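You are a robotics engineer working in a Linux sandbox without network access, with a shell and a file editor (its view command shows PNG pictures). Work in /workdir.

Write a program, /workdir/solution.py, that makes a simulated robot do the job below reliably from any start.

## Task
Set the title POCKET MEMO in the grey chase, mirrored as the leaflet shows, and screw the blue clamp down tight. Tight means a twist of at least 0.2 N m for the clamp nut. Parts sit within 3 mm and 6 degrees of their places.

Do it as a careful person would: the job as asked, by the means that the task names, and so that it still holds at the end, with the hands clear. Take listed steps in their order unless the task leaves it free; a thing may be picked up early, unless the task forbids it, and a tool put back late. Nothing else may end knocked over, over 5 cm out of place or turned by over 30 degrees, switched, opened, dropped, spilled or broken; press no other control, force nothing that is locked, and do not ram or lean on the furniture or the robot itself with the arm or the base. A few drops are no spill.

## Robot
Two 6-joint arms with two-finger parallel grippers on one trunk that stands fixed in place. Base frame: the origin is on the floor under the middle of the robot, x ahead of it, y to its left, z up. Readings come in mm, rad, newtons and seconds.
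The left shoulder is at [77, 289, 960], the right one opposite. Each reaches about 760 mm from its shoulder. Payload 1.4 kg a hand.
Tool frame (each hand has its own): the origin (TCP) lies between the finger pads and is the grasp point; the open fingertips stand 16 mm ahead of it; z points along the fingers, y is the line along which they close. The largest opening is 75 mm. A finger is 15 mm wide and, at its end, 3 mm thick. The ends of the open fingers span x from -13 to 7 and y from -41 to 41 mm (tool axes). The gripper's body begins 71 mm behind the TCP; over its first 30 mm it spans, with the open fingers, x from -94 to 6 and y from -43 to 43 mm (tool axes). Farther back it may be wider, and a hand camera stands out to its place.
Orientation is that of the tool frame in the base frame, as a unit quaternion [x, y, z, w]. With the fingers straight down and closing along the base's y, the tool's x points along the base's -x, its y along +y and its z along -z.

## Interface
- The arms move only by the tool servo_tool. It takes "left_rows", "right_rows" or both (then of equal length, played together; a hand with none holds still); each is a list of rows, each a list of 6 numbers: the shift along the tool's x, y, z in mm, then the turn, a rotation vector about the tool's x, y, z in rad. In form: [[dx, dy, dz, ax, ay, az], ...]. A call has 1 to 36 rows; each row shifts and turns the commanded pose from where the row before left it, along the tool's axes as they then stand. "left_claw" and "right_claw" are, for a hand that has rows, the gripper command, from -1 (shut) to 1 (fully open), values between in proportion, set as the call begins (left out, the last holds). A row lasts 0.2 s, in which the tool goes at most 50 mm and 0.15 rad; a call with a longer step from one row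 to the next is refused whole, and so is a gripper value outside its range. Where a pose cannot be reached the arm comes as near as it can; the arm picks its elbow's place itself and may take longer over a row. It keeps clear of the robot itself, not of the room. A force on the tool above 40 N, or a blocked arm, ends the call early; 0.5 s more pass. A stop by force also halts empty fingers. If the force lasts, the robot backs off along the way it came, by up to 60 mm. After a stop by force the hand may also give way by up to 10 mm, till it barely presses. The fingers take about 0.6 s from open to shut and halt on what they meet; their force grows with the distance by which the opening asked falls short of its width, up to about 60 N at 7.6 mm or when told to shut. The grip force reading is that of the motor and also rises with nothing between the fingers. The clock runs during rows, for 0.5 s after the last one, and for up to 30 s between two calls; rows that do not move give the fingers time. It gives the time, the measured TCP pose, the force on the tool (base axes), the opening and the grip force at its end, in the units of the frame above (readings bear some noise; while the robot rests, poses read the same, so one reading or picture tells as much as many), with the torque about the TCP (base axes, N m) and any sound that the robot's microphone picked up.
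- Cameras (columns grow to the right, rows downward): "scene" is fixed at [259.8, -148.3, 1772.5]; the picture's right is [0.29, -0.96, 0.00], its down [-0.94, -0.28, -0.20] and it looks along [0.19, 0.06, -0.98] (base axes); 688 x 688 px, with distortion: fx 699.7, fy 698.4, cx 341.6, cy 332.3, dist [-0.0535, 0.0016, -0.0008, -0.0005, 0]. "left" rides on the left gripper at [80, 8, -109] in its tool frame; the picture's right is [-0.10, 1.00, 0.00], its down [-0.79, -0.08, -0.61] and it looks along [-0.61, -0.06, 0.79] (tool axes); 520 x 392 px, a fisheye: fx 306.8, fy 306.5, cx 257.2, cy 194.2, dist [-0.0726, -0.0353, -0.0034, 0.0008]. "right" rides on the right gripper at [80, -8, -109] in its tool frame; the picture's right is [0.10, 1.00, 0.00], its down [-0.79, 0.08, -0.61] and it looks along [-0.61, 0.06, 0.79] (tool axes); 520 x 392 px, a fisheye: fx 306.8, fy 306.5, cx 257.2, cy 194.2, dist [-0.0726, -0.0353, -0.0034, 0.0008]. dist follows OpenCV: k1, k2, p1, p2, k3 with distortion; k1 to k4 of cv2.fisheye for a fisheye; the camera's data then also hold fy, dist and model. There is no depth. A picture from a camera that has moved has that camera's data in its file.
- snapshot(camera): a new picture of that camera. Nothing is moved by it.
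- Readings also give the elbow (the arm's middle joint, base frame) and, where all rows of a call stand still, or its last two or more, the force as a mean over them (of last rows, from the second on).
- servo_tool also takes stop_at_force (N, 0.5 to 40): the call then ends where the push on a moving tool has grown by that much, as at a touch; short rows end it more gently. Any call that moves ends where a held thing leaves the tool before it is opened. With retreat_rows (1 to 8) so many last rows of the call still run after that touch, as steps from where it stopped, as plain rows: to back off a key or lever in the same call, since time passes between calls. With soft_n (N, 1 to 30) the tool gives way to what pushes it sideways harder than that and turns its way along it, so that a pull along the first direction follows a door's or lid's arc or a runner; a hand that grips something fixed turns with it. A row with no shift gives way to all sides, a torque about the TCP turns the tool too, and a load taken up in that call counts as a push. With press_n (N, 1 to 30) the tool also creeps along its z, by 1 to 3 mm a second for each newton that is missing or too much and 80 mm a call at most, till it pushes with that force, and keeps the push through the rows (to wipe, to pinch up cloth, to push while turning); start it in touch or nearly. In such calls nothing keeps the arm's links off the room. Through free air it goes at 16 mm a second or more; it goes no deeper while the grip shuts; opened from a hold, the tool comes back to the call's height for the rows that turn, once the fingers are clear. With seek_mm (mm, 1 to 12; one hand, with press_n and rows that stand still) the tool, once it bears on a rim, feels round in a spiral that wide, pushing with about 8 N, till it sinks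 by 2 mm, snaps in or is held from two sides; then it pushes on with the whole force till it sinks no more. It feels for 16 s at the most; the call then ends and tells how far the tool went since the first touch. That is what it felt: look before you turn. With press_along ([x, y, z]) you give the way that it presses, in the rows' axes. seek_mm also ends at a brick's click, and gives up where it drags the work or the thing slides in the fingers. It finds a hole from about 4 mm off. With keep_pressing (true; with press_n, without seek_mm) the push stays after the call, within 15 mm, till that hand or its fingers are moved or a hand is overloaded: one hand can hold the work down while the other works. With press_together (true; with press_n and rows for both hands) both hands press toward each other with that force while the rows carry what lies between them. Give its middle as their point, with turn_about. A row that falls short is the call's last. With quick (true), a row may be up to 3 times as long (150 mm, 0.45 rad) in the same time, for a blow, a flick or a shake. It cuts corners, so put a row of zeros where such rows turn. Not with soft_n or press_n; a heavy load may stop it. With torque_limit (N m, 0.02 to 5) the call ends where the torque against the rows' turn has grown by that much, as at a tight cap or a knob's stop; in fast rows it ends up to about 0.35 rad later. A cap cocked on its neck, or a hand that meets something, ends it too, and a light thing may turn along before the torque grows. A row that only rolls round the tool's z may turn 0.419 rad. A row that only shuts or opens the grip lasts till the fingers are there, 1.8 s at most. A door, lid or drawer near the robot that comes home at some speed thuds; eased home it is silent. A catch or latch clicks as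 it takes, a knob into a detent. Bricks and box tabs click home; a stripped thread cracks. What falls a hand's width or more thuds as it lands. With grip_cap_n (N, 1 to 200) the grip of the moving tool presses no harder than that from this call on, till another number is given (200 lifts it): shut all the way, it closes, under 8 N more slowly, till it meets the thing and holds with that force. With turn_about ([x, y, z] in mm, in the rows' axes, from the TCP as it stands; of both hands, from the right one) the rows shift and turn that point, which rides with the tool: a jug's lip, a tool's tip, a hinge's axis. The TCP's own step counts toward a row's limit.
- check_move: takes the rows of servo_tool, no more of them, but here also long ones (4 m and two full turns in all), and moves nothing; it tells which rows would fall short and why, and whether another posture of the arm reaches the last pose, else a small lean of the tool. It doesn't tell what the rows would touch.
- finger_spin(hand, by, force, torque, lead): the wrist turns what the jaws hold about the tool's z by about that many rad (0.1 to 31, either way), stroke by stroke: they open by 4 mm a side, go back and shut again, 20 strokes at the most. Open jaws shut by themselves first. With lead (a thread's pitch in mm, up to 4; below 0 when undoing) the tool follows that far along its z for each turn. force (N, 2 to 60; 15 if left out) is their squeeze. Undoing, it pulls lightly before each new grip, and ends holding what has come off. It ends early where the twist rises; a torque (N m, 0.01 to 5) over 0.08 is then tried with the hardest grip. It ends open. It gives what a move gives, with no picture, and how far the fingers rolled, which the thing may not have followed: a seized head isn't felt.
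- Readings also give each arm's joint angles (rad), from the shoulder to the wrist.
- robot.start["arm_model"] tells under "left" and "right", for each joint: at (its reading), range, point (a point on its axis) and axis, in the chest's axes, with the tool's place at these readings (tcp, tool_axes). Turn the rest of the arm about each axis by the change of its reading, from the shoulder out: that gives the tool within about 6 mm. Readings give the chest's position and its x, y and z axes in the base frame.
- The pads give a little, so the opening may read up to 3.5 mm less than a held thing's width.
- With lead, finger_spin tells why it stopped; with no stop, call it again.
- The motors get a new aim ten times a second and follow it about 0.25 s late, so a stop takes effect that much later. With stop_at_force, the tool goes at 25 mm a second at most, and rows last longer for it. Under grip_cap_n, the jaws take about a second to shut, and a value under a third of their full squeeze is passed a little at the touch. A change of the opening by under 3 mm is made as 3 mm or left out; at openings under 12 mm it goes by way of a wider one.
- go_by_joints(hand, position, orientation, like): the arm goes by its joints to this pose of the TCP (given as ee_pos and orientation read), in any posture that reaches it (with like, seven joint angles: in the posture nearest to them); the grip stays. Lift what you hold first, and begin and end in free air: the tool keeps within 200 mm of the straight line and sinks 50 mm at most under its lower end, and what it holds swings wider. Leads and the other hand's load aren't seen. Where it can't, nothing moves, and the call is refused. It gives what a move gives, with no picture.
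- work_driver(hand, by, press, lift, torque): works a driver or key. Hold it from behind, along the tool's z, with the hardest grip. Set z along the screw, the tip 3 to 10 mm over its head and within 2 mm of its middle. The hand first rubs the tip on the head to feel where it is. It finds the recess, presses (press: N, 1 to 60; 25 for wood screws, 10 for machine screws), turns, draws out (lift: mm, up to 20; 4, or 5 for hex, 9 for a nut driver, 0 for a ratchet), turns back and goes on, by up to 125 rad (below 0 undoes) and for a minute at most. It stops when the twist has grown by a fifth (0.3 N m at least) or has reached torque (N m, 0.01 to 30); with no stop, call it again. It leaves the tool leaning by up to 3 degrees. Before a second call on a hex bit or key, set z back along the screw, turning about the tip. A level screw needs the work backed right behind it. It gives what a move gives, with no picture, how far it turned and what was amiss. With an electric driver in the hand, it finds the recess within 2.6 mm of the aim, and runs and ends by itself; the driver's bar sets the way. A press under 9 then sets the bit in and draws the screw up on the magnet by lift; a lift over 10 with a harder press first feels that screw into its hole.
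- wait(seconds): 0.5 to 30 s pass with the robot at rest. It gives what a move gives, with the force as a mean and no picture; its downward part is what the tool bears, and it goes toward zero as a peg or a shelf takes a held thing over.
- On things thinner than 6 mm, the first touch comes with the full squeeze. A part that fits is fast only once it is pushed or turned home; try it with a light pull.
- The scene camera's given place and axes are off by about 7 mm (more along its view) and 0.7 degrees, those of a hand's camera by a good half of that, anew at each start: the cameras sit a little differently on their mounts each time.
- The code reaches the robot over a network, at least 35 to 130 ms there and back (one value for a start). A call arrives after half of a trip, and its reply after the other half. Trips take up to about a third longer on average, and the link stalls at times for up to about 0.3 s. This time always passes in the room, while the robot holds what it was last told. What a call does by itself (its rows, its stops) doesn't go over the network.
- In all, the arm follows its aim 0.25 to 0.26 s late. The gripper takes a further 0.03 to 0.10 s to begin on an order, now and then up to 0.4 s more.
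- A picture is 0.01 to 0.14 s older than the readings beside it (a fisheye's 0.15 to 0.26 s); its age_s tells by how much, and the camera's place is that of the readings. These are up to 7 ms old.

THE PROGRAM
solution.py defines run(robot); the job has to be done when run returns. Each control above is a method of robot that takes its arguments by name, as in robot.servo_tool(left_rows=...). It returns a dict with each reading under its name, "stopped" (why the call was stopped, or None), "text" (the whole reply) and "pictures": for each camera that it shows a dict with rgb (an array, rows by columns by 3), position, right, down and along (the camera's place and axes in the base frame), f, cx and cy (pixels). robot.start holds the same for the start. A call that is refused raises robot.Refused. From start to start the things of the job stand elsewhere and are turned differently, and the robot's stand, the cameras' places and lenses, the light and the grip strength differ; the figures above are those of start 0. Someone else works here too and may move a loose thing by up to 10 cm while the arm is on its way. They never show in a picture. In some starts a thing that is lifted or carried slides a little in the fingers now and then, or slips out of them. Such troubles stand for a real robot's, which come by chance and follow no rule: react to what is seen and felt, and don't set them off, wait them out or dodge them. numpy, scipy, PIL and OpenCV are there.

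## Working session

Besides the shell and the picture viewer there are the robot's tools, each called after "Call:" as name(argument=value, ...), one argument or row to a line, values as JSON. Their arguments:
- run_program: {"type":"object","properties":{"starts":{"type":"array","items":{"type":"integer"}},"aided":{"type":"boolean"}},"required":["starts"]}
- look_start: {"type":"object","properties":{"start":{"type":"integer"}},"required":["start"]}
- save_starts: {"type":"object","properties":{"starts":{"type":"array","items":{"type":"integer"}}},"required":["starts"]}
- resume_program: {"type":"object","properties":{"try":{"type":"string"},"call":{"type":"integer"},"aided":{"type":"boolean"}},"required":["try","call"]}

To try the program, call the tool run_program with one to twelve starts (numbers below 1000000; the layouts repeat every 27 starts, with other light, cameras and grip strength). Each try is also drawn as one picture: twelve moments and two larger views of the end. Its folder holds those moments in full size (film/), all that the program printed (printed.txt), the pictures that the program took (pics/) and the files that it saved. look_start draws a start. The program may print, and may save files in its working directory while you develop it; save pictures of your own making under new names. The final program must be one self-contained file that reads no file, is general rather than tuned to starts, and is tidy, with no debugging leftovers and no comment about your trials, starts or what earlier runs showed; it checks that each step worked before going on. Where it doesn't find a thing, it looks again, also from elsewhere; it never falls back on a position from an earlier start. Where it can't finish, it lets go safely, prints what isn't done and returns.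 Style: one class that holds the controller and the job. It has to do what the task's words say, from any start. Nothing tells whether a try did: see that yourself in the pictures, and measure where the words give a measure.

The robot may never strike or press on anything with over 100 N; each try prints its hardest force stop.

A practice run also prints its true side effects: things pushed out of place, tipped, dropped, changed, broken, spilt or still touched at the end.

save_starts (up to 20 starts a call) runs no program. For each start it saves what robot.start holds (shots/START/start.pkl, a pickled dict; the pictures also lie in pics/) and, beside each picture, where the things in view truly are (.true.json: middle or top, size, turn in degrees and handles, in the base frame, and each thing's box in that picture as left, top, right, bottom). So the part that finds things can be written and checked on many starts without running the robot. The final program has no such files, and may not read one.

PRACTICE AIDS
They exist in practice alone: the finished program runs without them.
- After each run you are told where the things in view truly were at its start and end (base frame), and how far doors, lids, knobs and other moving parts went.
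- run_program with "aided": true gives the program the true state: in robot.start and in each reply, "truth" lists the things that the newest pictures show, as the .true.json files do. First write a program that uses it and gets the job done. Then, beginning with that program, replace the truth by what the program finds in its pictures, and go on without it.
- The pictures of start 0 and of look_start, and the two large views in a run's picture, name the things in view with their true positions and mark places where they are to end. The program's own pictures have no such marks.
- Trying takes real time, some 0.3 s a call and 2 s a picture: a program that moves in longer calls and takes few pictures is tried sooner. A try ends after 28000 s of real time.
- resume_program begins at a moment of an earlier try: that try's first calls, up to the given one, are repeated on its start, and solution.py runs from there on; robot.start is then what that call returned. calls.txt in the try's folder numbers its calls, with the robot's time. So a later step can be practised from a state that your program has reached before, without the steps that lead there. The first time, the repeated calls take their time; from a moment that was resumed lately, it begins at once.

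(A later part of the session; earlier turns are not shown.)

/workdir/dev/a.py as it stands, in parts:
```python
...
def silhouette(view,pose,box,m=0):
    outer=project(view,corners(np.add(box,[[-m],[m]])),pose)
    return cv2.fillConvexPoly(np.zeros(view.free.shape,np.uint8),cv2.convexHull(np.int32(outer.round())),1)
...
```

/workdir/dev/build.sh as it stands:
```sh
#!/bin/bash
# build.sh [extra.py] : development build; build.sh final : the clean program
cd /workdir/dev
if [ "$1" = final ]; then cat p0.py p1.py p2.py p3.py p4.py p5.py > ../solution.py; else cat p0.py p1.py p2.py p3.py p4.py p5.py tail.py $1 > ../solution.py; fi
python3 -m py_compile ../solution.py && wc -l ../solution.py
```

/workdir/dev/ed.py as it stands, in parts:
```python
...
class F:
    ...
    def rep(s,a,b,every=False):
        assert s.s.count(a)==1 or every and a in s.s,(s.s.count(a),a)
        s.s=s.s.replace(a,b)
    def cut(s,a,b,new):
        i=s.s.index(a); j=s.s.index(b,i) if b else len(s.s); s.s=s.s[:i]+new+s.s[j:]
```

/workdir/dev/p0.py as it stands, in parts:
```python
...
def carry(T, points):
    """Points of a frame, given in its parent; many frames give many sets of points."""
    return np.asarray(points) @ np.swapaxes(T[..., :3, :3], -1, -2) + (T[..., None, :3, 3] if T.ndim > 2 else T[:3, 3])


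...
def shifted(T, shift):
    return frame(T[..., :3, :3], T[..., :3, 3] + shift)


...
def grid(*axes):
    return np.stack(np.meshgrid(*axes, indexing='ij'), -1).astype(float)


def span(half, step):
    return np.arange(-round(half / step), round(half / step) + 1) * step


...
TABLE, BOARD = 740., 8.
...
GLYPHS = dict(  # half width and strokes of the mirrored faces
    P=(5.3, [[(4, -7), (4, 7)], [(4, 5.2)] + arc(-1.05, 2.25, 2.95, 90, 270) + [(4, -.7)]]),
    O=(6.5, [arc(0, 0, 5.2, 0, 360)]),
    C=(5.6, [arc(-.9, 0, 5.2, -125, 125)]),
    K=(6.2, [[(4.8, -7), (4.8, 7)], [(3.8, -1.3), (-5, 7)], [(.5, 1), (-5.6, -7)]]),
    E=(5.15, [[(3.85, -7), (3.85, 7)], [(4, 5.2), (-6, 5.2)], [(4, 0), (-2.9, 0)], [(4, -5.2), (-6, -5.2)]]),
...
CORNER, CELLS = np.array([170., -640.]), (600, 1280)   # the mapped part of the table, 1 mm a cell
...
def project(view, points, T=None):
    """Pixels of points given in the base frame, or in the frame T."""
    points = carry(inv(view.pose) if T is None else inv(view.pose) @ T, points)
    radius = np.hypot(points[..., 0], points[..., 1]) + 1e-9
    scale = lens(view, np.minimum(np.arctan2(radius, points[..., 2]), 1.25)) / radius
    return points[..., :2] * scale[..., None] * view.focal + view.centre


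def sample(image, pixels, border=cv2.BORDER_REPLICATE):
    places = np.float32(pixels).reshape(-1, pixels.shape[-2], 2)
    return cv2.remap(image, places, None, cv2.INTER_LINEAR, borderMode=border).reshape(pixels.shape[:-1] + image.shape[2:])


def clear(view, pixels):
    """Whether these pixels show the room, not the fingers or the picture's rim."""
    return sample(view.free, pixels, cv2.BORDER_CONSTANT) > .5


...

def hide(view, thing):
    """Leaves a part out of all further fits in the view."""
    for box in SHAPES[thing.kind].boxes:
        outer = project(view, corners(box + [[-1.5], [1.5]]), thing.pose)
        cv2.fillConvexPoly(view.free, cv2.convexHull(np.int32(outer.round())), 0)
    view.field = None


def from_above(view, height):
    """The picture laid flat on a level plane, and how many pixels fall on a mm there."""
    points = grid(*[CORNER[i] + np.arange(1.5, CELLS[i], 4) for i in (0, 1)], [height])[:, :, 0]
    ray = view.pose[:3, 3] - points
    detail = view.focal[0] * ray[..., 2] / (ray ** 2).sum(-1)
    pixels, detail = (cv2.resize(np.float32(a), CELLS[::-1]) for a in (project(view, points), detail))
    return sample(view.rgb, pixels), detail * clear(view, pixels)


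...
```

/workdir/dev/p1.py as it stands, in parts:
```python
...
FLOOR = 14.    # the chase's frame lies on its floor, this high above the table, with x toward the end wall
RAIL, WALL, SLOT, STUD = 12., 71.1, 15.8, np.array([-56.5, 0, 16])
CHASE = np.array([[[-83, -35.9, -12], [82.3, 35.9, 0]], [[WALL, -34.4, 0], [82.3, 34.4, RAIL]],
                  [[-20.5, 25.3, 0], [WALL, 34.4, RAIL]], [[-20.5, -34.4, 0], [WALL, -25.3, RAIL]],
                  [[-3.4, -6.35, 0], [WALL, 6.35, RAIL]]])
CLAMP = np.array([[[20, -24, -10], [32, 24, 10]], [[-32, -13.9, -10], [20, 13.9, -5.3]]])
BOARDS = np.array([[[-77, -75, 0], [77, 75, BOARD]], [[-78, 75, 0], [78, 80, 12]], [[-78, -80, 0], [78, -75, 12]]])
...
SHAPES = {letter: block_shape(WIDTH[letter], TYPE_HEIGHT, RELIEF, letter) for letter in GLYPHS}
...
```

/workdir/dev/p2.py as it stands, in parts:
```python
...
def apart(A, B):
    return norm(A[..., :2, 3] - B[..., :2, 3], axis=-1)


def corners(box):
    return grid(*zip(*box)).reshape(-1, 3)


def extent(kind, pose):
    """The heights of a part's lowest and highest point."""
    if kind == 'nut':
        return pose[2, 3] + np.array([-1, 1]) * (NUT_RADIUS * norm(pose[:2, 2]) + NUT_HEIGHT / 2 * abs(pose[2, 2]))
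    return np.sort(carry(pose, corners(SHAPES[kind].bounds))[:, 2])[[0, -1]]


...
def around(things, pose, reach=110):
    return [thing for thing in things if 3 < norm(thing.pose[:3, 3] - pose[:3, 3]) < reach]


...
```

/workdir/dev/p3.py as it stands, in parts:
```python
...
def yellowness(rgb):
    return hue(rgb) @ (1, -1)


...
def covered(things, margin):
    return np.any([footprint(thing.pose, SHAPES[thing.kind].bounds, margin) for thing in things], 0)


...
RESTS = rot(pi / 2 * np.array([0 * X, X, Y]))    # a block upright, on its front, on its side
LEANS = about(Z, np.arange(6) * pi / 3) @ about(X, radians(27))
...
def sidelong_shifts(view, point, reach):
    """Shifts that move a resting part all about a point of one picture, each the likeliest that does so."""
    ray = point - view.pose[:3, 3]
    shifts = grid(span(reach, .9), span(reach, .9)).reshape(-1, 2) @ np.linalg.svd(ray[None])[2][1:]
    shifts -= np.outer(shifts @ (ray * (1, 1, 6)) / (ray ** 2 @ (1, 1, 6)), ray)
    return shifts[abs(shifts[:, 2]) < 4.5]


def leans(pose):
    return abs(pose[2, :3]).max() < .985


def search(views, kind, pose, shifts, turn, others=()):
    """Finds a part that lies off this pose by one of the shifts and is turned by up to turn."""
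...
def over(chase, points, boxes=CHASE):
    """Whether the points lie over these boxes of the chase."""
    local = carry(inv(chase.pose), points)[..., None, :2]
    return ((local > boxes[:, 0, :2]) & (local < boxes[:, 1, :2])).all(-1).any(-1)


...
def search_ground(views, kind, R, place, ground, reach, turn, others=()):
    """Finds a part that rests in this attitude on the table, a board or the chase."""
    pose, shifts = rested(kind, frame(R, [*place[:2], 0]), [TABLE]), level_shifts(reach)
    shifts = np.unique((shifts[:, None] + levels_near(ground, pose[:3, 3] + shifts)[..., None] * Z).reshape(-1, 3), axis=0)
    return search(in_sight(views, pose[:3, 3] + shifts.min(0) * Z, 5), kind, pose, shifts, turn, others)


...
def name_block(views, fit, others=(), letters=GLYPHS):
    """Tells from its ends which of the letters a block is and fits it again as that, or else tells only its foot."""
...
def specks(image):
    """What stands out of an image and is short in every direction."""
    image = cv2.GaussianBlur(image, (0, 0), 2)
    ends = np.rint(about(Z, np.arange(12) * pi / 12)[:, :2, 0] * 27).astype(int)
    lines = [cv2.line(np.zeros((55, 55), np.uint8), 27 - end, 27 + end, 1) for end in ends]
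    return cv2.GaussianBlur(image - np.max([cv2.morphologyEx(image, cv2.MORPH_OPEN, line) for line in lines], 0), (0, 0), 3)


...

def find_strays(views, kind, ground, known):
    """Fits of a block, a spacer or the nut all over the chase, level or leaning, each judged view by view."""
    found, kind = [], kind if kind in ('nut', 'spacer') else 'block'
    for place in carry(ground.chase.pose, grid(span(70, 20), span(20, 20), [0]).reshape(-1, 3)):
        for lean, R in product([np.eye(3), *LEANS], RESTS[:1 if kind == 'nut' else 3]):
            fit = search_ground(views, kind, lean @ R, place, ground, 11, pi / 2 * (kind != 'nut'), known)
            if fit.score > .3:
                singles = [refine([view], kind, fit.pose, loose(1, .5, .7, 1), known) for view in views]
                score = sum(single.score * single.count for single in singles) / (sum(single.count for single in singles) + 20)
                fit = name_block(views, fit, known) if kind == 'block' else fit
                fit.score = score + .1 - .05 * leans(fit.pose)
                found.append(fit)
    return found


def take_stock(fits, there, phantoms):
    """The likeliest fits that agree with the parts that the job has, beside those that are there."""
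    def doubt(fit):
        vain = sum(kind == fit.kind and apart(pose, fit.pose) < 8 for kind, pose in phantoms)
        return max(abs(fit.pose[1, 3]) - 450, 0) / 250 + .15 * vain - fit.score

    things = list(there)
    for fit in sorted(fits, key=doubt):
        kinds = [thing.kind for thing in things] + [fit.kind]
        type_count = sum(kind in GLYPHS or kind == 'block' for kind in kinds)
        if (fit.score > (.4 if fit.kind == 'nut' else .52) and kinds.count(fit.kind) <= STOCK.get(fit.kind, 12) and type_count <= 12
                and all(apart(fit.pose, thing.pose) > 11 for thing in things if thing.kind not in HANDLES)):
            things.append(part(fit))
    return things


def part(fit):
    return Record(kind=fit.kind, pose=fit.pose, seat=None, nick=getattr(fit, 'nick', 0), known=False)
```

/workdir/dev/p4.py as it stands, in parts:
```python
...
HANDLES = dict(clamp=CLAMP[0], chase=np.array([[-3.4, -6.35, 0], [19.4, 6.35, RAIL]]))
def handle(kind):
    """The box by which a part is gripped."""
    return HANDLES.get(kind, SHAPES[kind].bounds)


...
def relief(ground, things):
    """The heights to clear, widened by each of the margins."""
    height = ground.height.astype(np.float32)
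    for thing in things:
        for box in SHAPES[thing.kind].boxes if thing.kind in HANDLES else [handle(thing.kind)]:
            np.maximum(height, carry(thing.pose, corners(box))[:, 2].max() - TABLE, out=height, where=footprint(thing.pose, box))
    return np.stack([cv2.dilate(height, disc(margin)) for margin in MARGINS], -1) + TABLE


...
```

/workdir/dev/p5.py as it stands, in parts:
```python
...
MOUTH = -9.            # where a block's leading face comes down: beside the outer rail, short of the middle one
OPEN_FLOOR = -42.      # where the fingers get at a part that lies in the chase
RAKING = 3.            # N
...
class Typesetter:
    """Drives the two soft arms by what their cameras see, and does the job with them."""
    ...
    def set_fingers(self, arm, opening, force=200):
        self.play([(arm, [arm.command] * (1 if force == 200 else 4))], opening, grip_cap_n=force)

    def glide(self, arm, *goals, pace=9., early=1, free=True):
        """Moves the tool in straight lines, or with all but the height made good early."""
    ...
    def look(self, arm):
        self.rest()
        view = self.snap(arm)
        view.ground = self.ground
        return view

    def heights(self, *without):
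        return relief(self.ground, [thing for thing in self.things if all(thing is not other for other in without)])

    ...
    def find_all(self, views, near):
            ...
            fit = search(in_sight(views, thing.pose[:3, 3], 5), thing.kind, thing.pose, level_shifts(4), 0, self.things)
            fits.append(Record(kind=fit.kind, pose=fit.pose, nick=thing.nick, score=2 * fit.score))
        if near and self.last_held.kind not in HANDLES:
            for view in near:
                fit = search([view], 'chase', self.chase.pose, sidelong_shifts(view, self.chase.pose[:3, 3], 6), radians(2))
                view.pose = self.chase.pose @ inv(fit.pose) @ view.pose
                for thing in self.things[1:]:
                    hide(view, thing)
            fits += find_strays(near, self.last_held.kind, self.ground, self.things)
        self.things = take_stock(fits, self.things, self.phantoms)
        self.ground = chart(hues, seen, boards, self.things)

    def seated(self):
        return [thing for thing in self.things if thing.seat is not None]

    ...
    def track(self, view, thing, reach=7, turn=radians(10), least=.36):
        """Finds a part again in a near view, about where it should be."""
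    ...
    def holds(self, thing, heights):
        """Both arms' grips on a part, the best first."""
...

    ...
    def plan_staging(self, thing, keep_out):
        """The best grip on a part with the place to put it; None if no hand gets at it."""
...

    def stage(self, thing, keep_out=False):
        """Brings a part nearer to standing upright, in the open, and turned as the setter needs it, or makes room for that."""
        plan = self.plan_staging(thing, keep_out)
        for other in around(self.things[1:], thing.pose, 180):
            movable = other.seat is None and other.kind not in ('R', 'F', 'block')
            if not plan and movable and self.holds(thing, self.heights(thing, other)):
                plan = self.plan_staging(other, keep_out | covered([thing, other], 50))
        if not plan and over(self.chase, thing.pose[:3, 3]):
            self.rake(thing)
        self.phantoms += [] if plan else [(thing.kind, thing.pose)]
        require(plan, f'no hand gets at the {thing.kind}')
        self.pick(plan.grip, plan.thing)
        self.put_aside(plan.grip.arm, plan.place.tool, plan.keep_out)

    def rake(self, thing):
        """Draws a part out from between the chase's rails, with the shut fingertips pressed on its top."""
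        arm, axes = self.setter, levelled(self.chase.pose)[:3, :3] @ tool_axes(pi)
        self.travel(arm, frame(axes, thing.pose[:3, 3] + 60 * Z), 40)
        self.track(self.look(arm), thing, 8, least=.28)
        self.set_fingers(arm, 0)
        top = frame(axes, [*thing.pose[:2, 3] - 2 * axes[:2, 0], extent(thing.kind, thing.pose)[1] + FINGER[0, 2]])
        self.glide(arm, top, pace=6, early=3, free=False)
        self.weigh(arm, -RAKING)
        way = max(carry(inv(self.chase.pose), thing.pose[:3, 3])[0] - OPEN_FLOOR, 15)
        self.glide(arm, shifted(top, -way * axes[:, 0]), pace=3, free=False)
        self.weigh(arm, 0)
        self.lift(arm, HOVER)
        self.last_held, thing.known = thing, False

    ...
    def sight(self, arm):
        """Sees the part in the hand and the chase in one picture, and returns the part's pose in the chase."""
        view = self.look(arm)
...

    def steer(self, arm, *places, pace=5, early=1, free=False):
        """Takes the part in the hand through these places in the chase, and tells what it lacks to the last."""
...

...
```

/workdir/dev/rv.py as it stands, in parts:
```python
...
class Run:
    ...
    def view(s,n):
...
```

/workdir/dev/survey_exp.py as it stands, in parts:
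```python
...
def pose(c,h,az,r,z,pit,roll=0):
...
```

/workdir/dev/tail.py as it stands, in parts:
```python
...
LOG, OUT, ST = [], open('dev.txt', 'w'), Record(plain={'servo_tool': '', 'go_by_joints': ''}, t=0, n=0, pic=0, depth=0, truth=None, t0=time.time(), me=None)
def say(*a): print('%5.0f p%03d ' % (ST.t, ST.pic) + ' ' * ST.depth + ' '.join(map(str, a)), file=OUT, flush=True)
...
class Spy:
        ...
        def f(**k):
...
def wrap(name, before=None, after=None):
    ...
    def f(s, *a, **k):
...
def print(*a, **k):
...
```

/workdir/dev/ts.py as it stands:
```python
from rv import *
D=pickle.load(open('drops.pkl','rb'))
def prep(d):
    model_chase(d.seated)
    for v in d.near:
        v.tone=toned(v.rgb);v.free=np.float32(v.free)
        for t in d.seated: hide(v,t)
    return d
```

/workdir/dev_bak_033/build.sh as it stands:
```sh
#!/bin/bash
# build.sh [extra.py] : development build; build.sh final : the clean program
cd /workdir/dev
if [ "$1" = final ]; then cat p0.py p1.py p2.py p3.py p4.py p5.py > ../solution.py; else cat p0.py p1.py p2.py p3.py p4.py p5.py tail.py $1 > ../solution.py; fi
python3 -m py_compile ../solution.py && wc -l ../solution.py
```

```bash
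cd /workdir/dev; grep -n "def corners\|def extent\|def rested\|def apart\|def around\|def toned\|def aim" -A7 p2.py | head -80; cat ed.py; cat rv.py
```

```text
5:def toned(rgb):
6-    return cv2.GaussianBlur(np.float32((rgb / 130) ** 1.3 * 100), (0, 0), .5)
7-
8-
9-def fit_mount(views, mount):
10-    """The camera's true pose on the hand, from the outline of the open fingers."""
11-    view = Record(**vars(views[0]))
12-    view.tone = toned(np.percentile([other.rgb for other in views], 70, axis=0))
--
20:def aim(view):
21-    """Sets the camera's pose from the arm's model, with its change by the arm's errors and slack."""
22-    arm, count = view.arm, len(ERRORS)
23-    trials = np.r_[arm.errors, view.slack] + 1e-4 * np.eye(count + 7, count + 6, -1)
24-    poses = true_tool(arm.hand, view.q + trials[:, count:], trials[:, :count]) @ arm.mount
25-    view.pose, view.change = poses[0], between(poses[0], poses[1:]).T / 1e-4
26-
27-
--
87:def apart(A, B):
88-    return norm(A[..., :2, 3] - B[..., :2, 3], axis=-1)
89-
90-
91:def corners(box):
92-    return grid(*zip(*box)).reshape(-1, 3)
93-
94-
95:def extent(kind, pose):
96-    """The heights of a part's lowest and highest point."""
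97-    if kind == 'nut':
98-        return pose[2, 3] + np.array([-1, 1]) * (NUT_RADIUS * norm(pose[:2, 2]) + NUT_HEIGHT / 2 * abs(pose[2, 2]))
99-    return np.sort(carry(pose, corners(SHAPES[kind].bounds))[:, 2])[[0, -1]]
100-
101-
102:def rested(kind, pose, levels):
103-    """The pose with the part's lowest point on the nearest of these levels."""
104-    return shifted(pose, Z * min(np.subtract(levels, extent(kind, pose)[0]), key=abs))
105-
106-
107:def around(things, pose, reach=110):
108-    return [thing for thing in things if 3 < norm(thing.pose[:3, 3] - pose[:3, 3]) < reach]
109-
110-
111-def edge_marks(views, things):
112-    """The things' edges in each view that shows them well."""
113-    marks, shifts = [], grid(span(3, 1), span(3, 1), [0]).reshape(-1, 3)
114-    for thing in things:
"""tiny editor: with F('p5.py') as f: f.rep(a,b); f.cut(a,b,new)"""
class F:
    def __init__(s,n): s.n='/workdir/dev/'+n; s.s=open(s.n).read()
    def __enter__(s): return s
    def __exit__(s,e,*a):
        if e is None: open(s.n,'w').write(s.s)
    def rep(s,a,b,every=False):
        assert s.s.count(a)==1 or every and a in s.s,(s.s.count(a),a)
        s.s=s.s.replace(a,b)
    def cut(s,a,b,new):
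        i=s.s.index(a); j=s.s.index(b,i) if b else len(s.s); s.s=s.s[:i]+new+s.s[j:]
"""offline access to a dev run: R=Run('011_start108'); R.view(n) ; python rv.py run n n n [-z zoom] [-f]"""
import sys,glob,pickle,os,re
for _p in ('p0','p1','p2','p3','p4','p5'):
    exec(compile(open(f'/workdir/dev/{_p}.py').read(),_p,'exec'))
from vis import big,dots
model_chase([])
np.set_printoptions(precision=2,suppress=True,linewidth=200)
class Run:
    def __init__(s,name):
        s.dir=glob.glob('/workdir/runs/'+name+'*')[-1] if not name.startswith('/') else name
        s.log=pickle.load(open(s.dir+'/log.pkl','rb'))
        s.files=sorted([f for f in glob.glob(s.dir+'/pics/*.png') if not os.path.basename(f).startswith('000_')],key=lambda f:int(os.path.basename(f).split('_')[0]))
        s.views={l[1]:l for l in s.log if l[0]=='view'}
        s.fits={}
        for l in s.log:
            if l[0]=='fit': s.fits.setdefault(l[1],[]).append(l[2])
        s.surveys=[l for l in s.log if l[0]=='survey']
    def dress(s,v,n):
        v.rgb=np.ascontiguousarray(cv2.imread(s.files[n-1])[:,:,::-1]);v.tone=toned(v.rgb);v.field=None;v.n=n;v.ground=None
        v.free=np.ones(v.rgb.shape[:2],np.float32);v.tool=v.pose@inv(v.arm.mount);v.free=free_pixels(v,v.tool,v.arm.opening,3);return v
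    def view(s,n):
        v=s.dress(Record(**vars(s.views[n][2])),n);v.things=s.views[n][3];v.truth=s.views[n][4]
        S=[l for l in s.surveys if l[1]<n]
        if S: v.ground=Record(**{k:np.float32(x) if getattr(x,'dtype',0)==np.float16 else x for k,x in vars(S[-1][4]).items()})
        return v
    def survey(s,i=0):
        l=s.surveys[i];n=len(l[2]);V=[s.dress(v,l[1]-n+1+k) for k,v in enumerate(l[2])]
        for v in V:
            v.arm=[a for a in l[5] if a.hand==v.arm.hand][0];v.truth=s.views[v.n][4]
        return V,l[3],Record(**{k:np.float32(x) if getattr(x,'dtype',0)==np.float16 else x for k,x in vars(l[4]).items()}),l[5]
def crop(v,fits,k=3,size=130,centre=None,show=True,label=''):
    im=big(v.rgb,k)
    for f,col in zip(fits,[(0,0,255),(0,255,0),(255,0,0),(255,255,0)]*4):
        if show: dots(im,edges_in_view(v,f.kind,f.pose)[1],k,col)
    if size:
        c=project(v,(fits[0].pose[:3,3] if centre is None else centre)[None])[0] if fits or centre is not None else np.array([260,170])
        x,y=np.clip(c-size/2,0,(520-size,392-size)).astype(int)*k
        im=im[y:y+size*k,x:x+size*k].copy()
    cv2.putText(im,label,(3,14),0,.5,(255,255,255),1,cv2.LINE_AA);return im
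def sheet(ims,cols,name):
    ims=ims+[0*ims[0]]*(-len(ims)%cols)
    cv2.imwrite('/workdir/v/'+name+'.png',np.vstack([np.hstack(ims[i:i+cols]) for i in range(0,len(ims),cols)]))
if __name__=='__main__':
    import argparse
    a=argparse.ArgumentParser();a.add_argument('run');a.add_argument('n',nargs='+',type=int);a.add_argument('-k',type=int,default=3);a.add_argument('-s',type=int,default=110);a.add_argument('-c',type=int,default=4);a.add_argument('-p',action='store_true');a=a.parse_args()
    R=Run(a.run);ims=[]
    for n in a.n:
        v=R.view(n);F=sorted(R.fits.get(n,[]),key=lambda f:f.kind=='chase');ims.append(crop(v,F,a.k,a.s,show=not a.p,label='%d %s'%(n,' '.join('%s %.2f'%(f.kind,f.score) for f in F))))
    sheet(ims,min(a.c,len(ims)),'r')
```

```bash
cd /workdir/dev; cat > /tmp/e1.py <<'EOF'
import sys; sys.path.insert(0,'/workdir/dev')
from ed import F
with F('p0.py') as f:
    f.cut('def hide(view, thing):','def from_above','''def silhouette(view, pose, box):
    outer = np.int32(project(view, corners(box), pose).round())
    return cv2.fillConvexPoly(np.zeros(view.free.shape, np.uint8), cv2.convexHull(outer), 1)


def hide(view, thing):
    """Leaves a part out of all further fits in the view."""
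    for box in SHAPES[thing.kind].boxes:
        view.free *= 1 - silhouette(view, thing.pose, box + [[-1.5], [1.5]])
    view.field = None


''')
with F('p1.py') as f:
    f.rep("CLAMP = np.array(","STUD_BOX = np.array([STUD * (1, 1, 0) - (3, 3, 0), STUD + (3, 3, 0)])\nCLAMP = np.array(")
with F('p3.py') as f:
    f.cut('def find_strays(','def take_stock','''def tints(view, chase):
    """How much yellower and how much paler than its bare floor the picture is over the chase."""
    floor = project(view, grid(np.arange(-78, -25, 4), span(30, 4), [0]).reshape(-1, 3), chase.pose)
    grey = np.median(sample(view.rgb, floor)[clear(view, floor) | ~clear(view, floor).any()], 0)
    shown = view.free * silhouette(view, chase.pose, CHASE[0] * (1, 1, 0)) * (1 - silhouette(view, chase.pose, STUD_BOX + [[-2], [2]]))
    yellow = (yellowness(view.rgb) - yellowness(grey)) / .3 - .5
    pale = specks(np.float32(np.log((view.rgb[..., 2] + 10.) / (grey[2] + 10)) * shown)) / .3
    return cv2.GaussianBlur(np.float32(np.clip(np.dstack([yellow, pale]), 0, 1) * shown[..., None]), (0, 0), 6)


def fit_stray(views, kind, place, ground, known):
    """The attitude, level or leaning, that fits a part on the chase best when it is judged view by view."""
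    fits = [search_ground(views, kind, lean @ R, place, ground, 7, pi / 2, known)
            for lean, R in product([np.eye(3), *LEANS], RESTS[:2 if kind == 'nut' else 3])]
    for fit in fits:
        singles = [search([view], kind, fit.pose, sidelong_shifts(view, fit.pose[:3, 3], 2.5), 0, known) for view in views]
        counts = np.array([single.count for single in singles])
        fit.score = counts @ [single.score for single in singles] / (counts.sum() + 20) - .1 * leans(fit.pose)
    best = max(fits, key=lambda fit: fit.score)
    return Record(**{**vars(name_block(views, best, known)), 'score': best.score}) if kind == 'block' else best


def find_strays(views, ground, known):
    """Fits where the near views agree that there is brass or steel on the chase."""
    points, found = carry(ground.chase.pose, grid(span(80, 2), span(34, 2), np.arange(4, 31, 2))), []
    signs = np.array([sample(tints(view, ground.chase), project(view, points)) for view in views])
    signs = (signs.mean(0) + signs.min(0)).reshape(-1, 2) / 2
    for sign, kinds, weight in zip(signs.T, (('block', 'nut'), ('spacer',)), (1, .5)):
        if sign.max() > .13:
            place = np.average(points.reshape(-1, 3), 0, np.maximum(sign - .8 * sign.max(), 0))
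            for fit in (fit_stray(views, kind, place, ground, known) for kind in kinds):
                fit.score = .38 + weight * sign.max() + fit.score / 4
                found.append(fit)
    return found


''')
with F('p4.py') as f:
    f.rep("""        for box in SHAPES[thing.kind].boxes if thing.kind in HANDLES else [handle(thing.kind)]:
""","""        boxes = SHAPES[thing.kind].boxes if thing.kind in HANDLES else [handle(thing.kind)]
        for box in [*boxes, STUD_BOX] if thing.kind == 'chase' else boxes:
""")
with F('p5.py') as f:
    f.rep("OPEN_FLOOR = -42.  ","OPEN_FLOOR = -38.  ")
    f.rep("find_strays(near, self.last_held.kind, self.ground, self.things)","find_strays(near, self.ground, self.things)")
    f.cut("        plan = self.plan_staging(thing, keep_out)\n","        self.phantoms += [] if plan","""        plan = None if self.wedged(thing) else self.plan_staging(thing, keep_out) or self.plan_room(thing, keep_out)
        if not plan and over(self.chase, thing.pose[:3, 3]):
            self.rake(thing)
""")
    f.rep("""    def stage(self, thing, keep_out=False):""","""    def plan_room(self, thing, keep_out):
        \"\"\"The same for a neighbour that keeps the hands from a part.\"\"\"
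        for other in around(self.things[1:], thing.pose, 180):
            if other.seat is None and other.kind not in ('R', 'F', 'block') and self.holds(thing, self.heights(thing, other)):
                plan = self.plan_staging(other, keep_out | covered([thing, other], 50))
                if plan:
                    return plan
        return None

    def wedged(self, thing):
        \"\"\"Whether a part is down between the chase's rails, and has fallen over there or has evaded the fingers.\"\"\"
        place, bottom = carry(inv(self.chase.pose), thing.pose[:3, 3]), extent(thing.kind, thing.pose)[0]
        between_rails = over(self.chase, thing.pose[:3, 3]) and place[0] > OPEN_FLOOR + 10 and bottom < TABLE + FLOOR + RAIL / 2
        return between_rails and (abs(thing.pose[2, 2]) < .9 or any(apart(tool, thing.pose) < 20 for tool in self.vain_grips))

    def stage(self, thing, keep_out=False):""")
    f.rep("""        self.track(self.look(arm), thing, 8, least=.28)
""","""        place = inv(self.chase.pose) @ thing.pose
        self.track(self.look(arm), self.chase, 6, radians(2))
        thing.pose = self.chase.pose @ place
""")
    f.rep("way = max(carry(inv(self.chase.pose), thing.pose[:3, 3])[0] - OPEN_FLOOR, 15)\n        self.glide(arm, shifted(top, -way * axes[:, 0]), pace=3, free=False)",
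          "self.glide(arm, shifted(top, -max(place[0, 3] - OPEN_FLOOR, 15) * axes[:, 0]), pace=3, free=False)")
EOF
python3 /tmp/e1.py; cat > t2.py <<'EOF'
from ts import *
import time
part_=int(sys.argv[1])
for i,d in enumerate(D):
    if i%2!=part_ or len(d.truth)>1: continue
    prep(d);g=Record(chase=d.chase,level=np.zeros(CELLS));t0=time.time()
    F=find_strays(d.near,g,[d.chase]+d.seated)
    F=sorted(F,key=lambda f:-f.score)
    print(i,[(t[0].replace('letter ','').replace('type ','')[:3],t[1].round().astype(int).tolist(),t[2]) for t in d.truth],'=>',' | '.join('%s %.2f %s t%d'%(f.kind,f.score,(inv(d.chase.pose)@f.pose)[:3,3].round().astype(int).tolist(),np.degrees(np.arccos(f.pose[2,2]))) for f in F),'%.0fs'%(time.time()-t0),flush=True)
EOF
(python3 t2.py 0 > /tmp/o0 2>&1 & python3 t2.py 1 > /tmp/o1 2>&1; wait); cat /tmp/o0 /tmp/o1 | sort -n
```

```text
0 [('spa', [12, -2, 21], 0)] => spacer 0.62 [11, -3, 22] t0 1s
1 [('m b', [13, -18, 15], 50)] => F 1.26 [12, -18, 11] t61 | nut 1.23 [22, -11, 15] t105 3s
2 [('m b', [13, -18, 15], 53)] => M 1.13 [13, -17, 14] t60 | nut 1.11 [13, -8, 14] t98 | spacer 0.57 [11, -15, 12] t30 4s
3 [('m b', [13, -18, 15], 53)] => block 0.97 [12, -12, 10] t66 | nut 0.95 [24, -9, 14] t94 | spacer 0.58 [11, -15, 12] t28 4s
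4 [] =>  0s
5 [('cla', [8, -20, 15], 39)] => nut 1.11 [8, -20, 15] t38 | block 1.02 [4, -21, 10] t179 | spacer 0.51 [16, -17, 9] t89 4s
6 [('spa', [-13, -2, 8], 90)] => spacer 0.71 [-14, -2, 9] t89 1s
7 [('e b', [-16, -9, 12], 0)] => E 1.07 [-17, -9, 12] t0 | nut 1.02 [-18, -5, 13] t89 2s
8 [('m b', [-24, -1, 8], 90)] => block 1.46 [-27, -1, 8] t90 | nut 1.43 [-29, -6, 14] t113 2s
9 [('spa', [-17, 2, 10], 0)] => spacer 0.85 [-16, 1, 11] t0 1s
10 [('o b', [7, 17, 15], 54)] => block 1.11 [5, 18, 15] t153 | nut 1.09 [16, 13, 15] t97 | spacer 0.62 [7, 20, 14] t23 3s
11 [('cla', [-22, 12, 6], 0)] => nut 1.53 [-22, 12, 8] t0 | block 1.43 [-16, 17, 8] t89 2s
12 [] =>  0s
13 [('c b', [-1, 1, 23], 0)] => C 1.16 [-1, 0, 23] t0 | nut 1.10 [-6, 5, 14] t90 | spacer 0.65 [-3, 0, 23] t0 2s
14 [('k b', [-3, 15, 16], 60)] => K 1.46 [-3, 14, 17] t65 | nut 1.43 [-8, 19, 15] t99 2s
15 [('k b', [-28, 21, 13], 129)] => block 1.44 [-30, 19, 10] t179 | nut 1.43 [-25, 26, 15] t112 2s
16 [('spa', [12, 5, 21], 37)] => spacer 0.86 [9, 3, 21] t90 1s
17 [('spa', [12, 5, 21], 37)] => spacer 0.87 [7, 1, 12] t27 1s
18 [('spa', [12, 5, 21], 37)] => spacer 0.86 [9, 5, 22] t0 1s
19 [('spa', [3, 1, 21], 0)] => spacer 0.91 [2, 2, 22] t0 1s
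24 [] => block 1.45 [10, 18, 10] t64 | nut 1.41 [1, 14, 16] t91 | spacer 0.88 [13, -17, 15] t33 3s
32 [] => block 1.46 [-20, 13, 9] t90 | nut 1.42 [-17, 10, 15] t97 | spacer 0.94 [-45, -20, 8] t89 3s
33 [('spa', [-17, -2, 8], 90)] => spacer 0.87 [-18, -2, 10] t89 1s
34 [('o b', [-10, 16, 15], 57)] => block 1.32 [-11, 12, 10] t89 | nut 1.29 [-10, 16, 13] t88 | spacer 0.52 [-15, 14, 12] t118 3s
35 [('cla', [-22, -11, 6], 180)] => nut 1.44 [-23, -10, 9] t24 | block 1.43 [-24, -9, 12] t157 2s
36 [('spa', [-16, 1, 8], 90)] => spacer 0.88 [-16, 2, 9] t89 1s
37 [('c b', [-12, -5, 8], 90)] => block 1.49 [-13, -3, 9] t90 | nut 1.43 [-14, -6, 17] t105 2s
38 [('c b', [-26, -8, 6], 90)] => block 1.52 [-27, -8, 7] t90 | nut 1.43 [-26, -12, 16] t116 2s
39 [('k b', [-25, -10, 12], 180)] => block 1.51 [-25, -10, 12] t179 | nut 1.42 [-31, -4, 14] t109 2s
40 [('spa', [-10, -2, 10], 0)] => spacer 0.93 [-11, -3, 11] t0 1s
41 [('k b', [-34, 5, 8], 90)] => K 1.31 [-34, 5, 10] t90 | nut 1.27 [-34, 5, 13] t90 | spacer 0.52 [-71, 31, -5] t90 3s
42 [] =>  0s
43 [('cla', [8, 19, 13], 62)] => nut 1.41 [8, 16, 15] t117 | block 1.36 [7, 21, 10] t179 2s
44 [('cla', [8, 14, 13], 90)] => nut 1.44 [7, 10, 13] t90 | block 1.40 [3, 13, 10] t179 2s
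45 [('cla', [8, 14, 13], 90)] => nut 1.43 [7, 10, 13] t90 | block 1.40 [3, 13, 10] t179 2s
46 [('cla', [8, 14, 13], 90)] => nut 1.44 [7, 10, 13] t90 | block 1.41 [3, 13, 10] t179 2s
49 [('spa', [26, 15, 5], 90)] => spacer 0.69 [25, 15, 8] t98 1s
50 [('o b', [-17, -3, 7], 90)] => block 1.49 [-17, -2, 8] t108 | nut 1.42 [-9, -1, 25] t89 2s
51 [('o b', [-17, -3, 7], 90)] => block 1.49 [-17, -3, 9] t99 | nut 1.42 [-9, -1, 25] t89 2s
52 [('cla', [10, 11, 15], 49)] => nut 1.28 [8, 12, 14] t116 | block 1.28 [9, 4, 13] t103 2s
53 [('cla', [10, 11, 15], 49)] => nut 1.35 [8, 12, 14] t115 | block 1.35 [11, 7, 10] t179 2s
54 [('spa', [-31, -13, 8], 90)] => spacer 0.90 [-32, -13, 9] t89 1s
55 [] => C 1.20 [8, 0, 23] t0 | nut 1.12 [6, -5, 25] t90 | spacer 0.62 [6, 0, 23] t0 3s
56 [] =>  0s
57 [('c b', [-29, -2, 6], 90)] => block 1.20 [-29, 0, 8] t90 | nut 1.10 [-18, 9, 13] t89 2s
58 [('cla', [-3, 19, 15], 42)] => nut 1.42 [-3, 20, 16] t40 | block 1.32 [-7, 20, 10] t179 2s
59 [('spa', [-21, 14, 10], 0)] => spacer 0.57 [-21, 14, 11] t0 1s
60 [('k b', [-1, 18, 15], 51)] => K 1.10 [-3, 17, 15] t61 | nut 1.05 [-2, 8, 27] t109 2s
61 [('e b', [4, 16, 16], 51)] => P 0.76 [5, 17, 14] t60 | nut 0.76 [4, 8, 17] t101 | spacer 0.54 [4, 21, 13] t24 3s
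62 [('e b', [5, 17, 16], 61)] => nut 1.14 [2, 9, 28] t108 | block 1.13 [1, 11, 14] t158 2s
63 [('e b', [5, 17, 16], 61)] => block 1.14 [0, 11, 14] t157 | nut 1.14 [2, 10, 29] t110 2s
64 [('e b', [5, 17, 16], 61)] => nut 1.19 [2, 11, 17] t102 | E 1.18 [3, 17, 17] t61 2s
65 [('spa', [-15, -12, 5], 90)] => spacer 0.98 [-15, -11, 8] t103 1s
66 [('t b', [-21, 15, 12], 0)] => T 1.18 [-22, 15, 12] t0 | nut 1.12 [-18, 20, 13] t115 3s
67 [('cla', [-17, 14, 9], 28)] => nut 1.52 [-18, 14, 10] t27 | block 1.40 [-10, 24, 6] t90 2s
68 [('cla', [-14, 15, 9], 27)] => nut 1.50 [-16, 15, 10] t26 | block 1.38 [-19, 10, 8] t90 3s
69 [('cla', [-23, 15, 10], 30)] => nut 1.20 [-24, 15, 10] t29 | block 1.08 [-9, 12, 13] t26 | spacer 0.51 [-31, 19, 8] t90 3s
70 [('spa', [-15, 11, 10], 0)] => spacer 0.91 [-17, 12, 10] t0 1s
71 [('m b', [-45, -10, 8], 90)] => block 1.43 [-47, -9, 9] t90 | nut 1.37 [-47, -6, 14] t112 2s
72 [] =>  0s
73 [('spa', [-16, -16, 5], 90)] => spacer 0.94 [-17, -17, 7] t89 2s
74 [] =>  0s
75 [] =>  0s
76 [] =>  0s
77 [] =>  0s
78 [] =>  0s
79 [] =>  0s
80 [] =>  0s
81 [] =>  0s
82 [] =>  0s
```

```bash
cd /workdir/dev; python3 - <<'EOF'
from ed import F
with F('p3.py') as f:
    f.rep("""    return Record(**{**vars(name_block(views, best, known)), 'score': best.score}) if kind == 'block' else best
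""","""    named = name_block(views, best, known, () if leans(best.pose) else GLYPHS) if kind == 'block' else best
    return Record(kind=named.kind, pose=named.pose, score=best.score)
""")
EOF
cat > x7.py <<'EOF'

ATTEMPTS = 20
_hover = Typesetter.hover
def faulty_hover(s, arm, place, tolerance):
    if not hasattr(ST, 'drops'):
        ST.rng = np.random.default_rng(int(abs(s.robot.start['left_ee_pos'][0] * 10 + s.robot.start['right_ee_pos'][1] * 70)))
        ST.drops = set(ST.rng.choice(14, 2, replace=False).tolist())
    k = len(s.seated())
    _hover(s, arm, place, tolerance)
    if k in ST.drops:
        ST.drops.discard(k)
        if k < 12: s.steer(arm, np.add(place, (ST.rng.uniform(0, 14), 0, ST.rng.uniform(12, 32))), pace=9)
        say('FAULT drop', arm.held.kind)
        s.set_fingers(arm, 40); s.set_fingers(arm, 0)
        s.sight(arm)
Typesetter.hover = faulty_hover
wrap('rake', before=lambda s, t: t.kind)
EOF
./build.sh x7.py
```

```text
2292 ../solution.py
```

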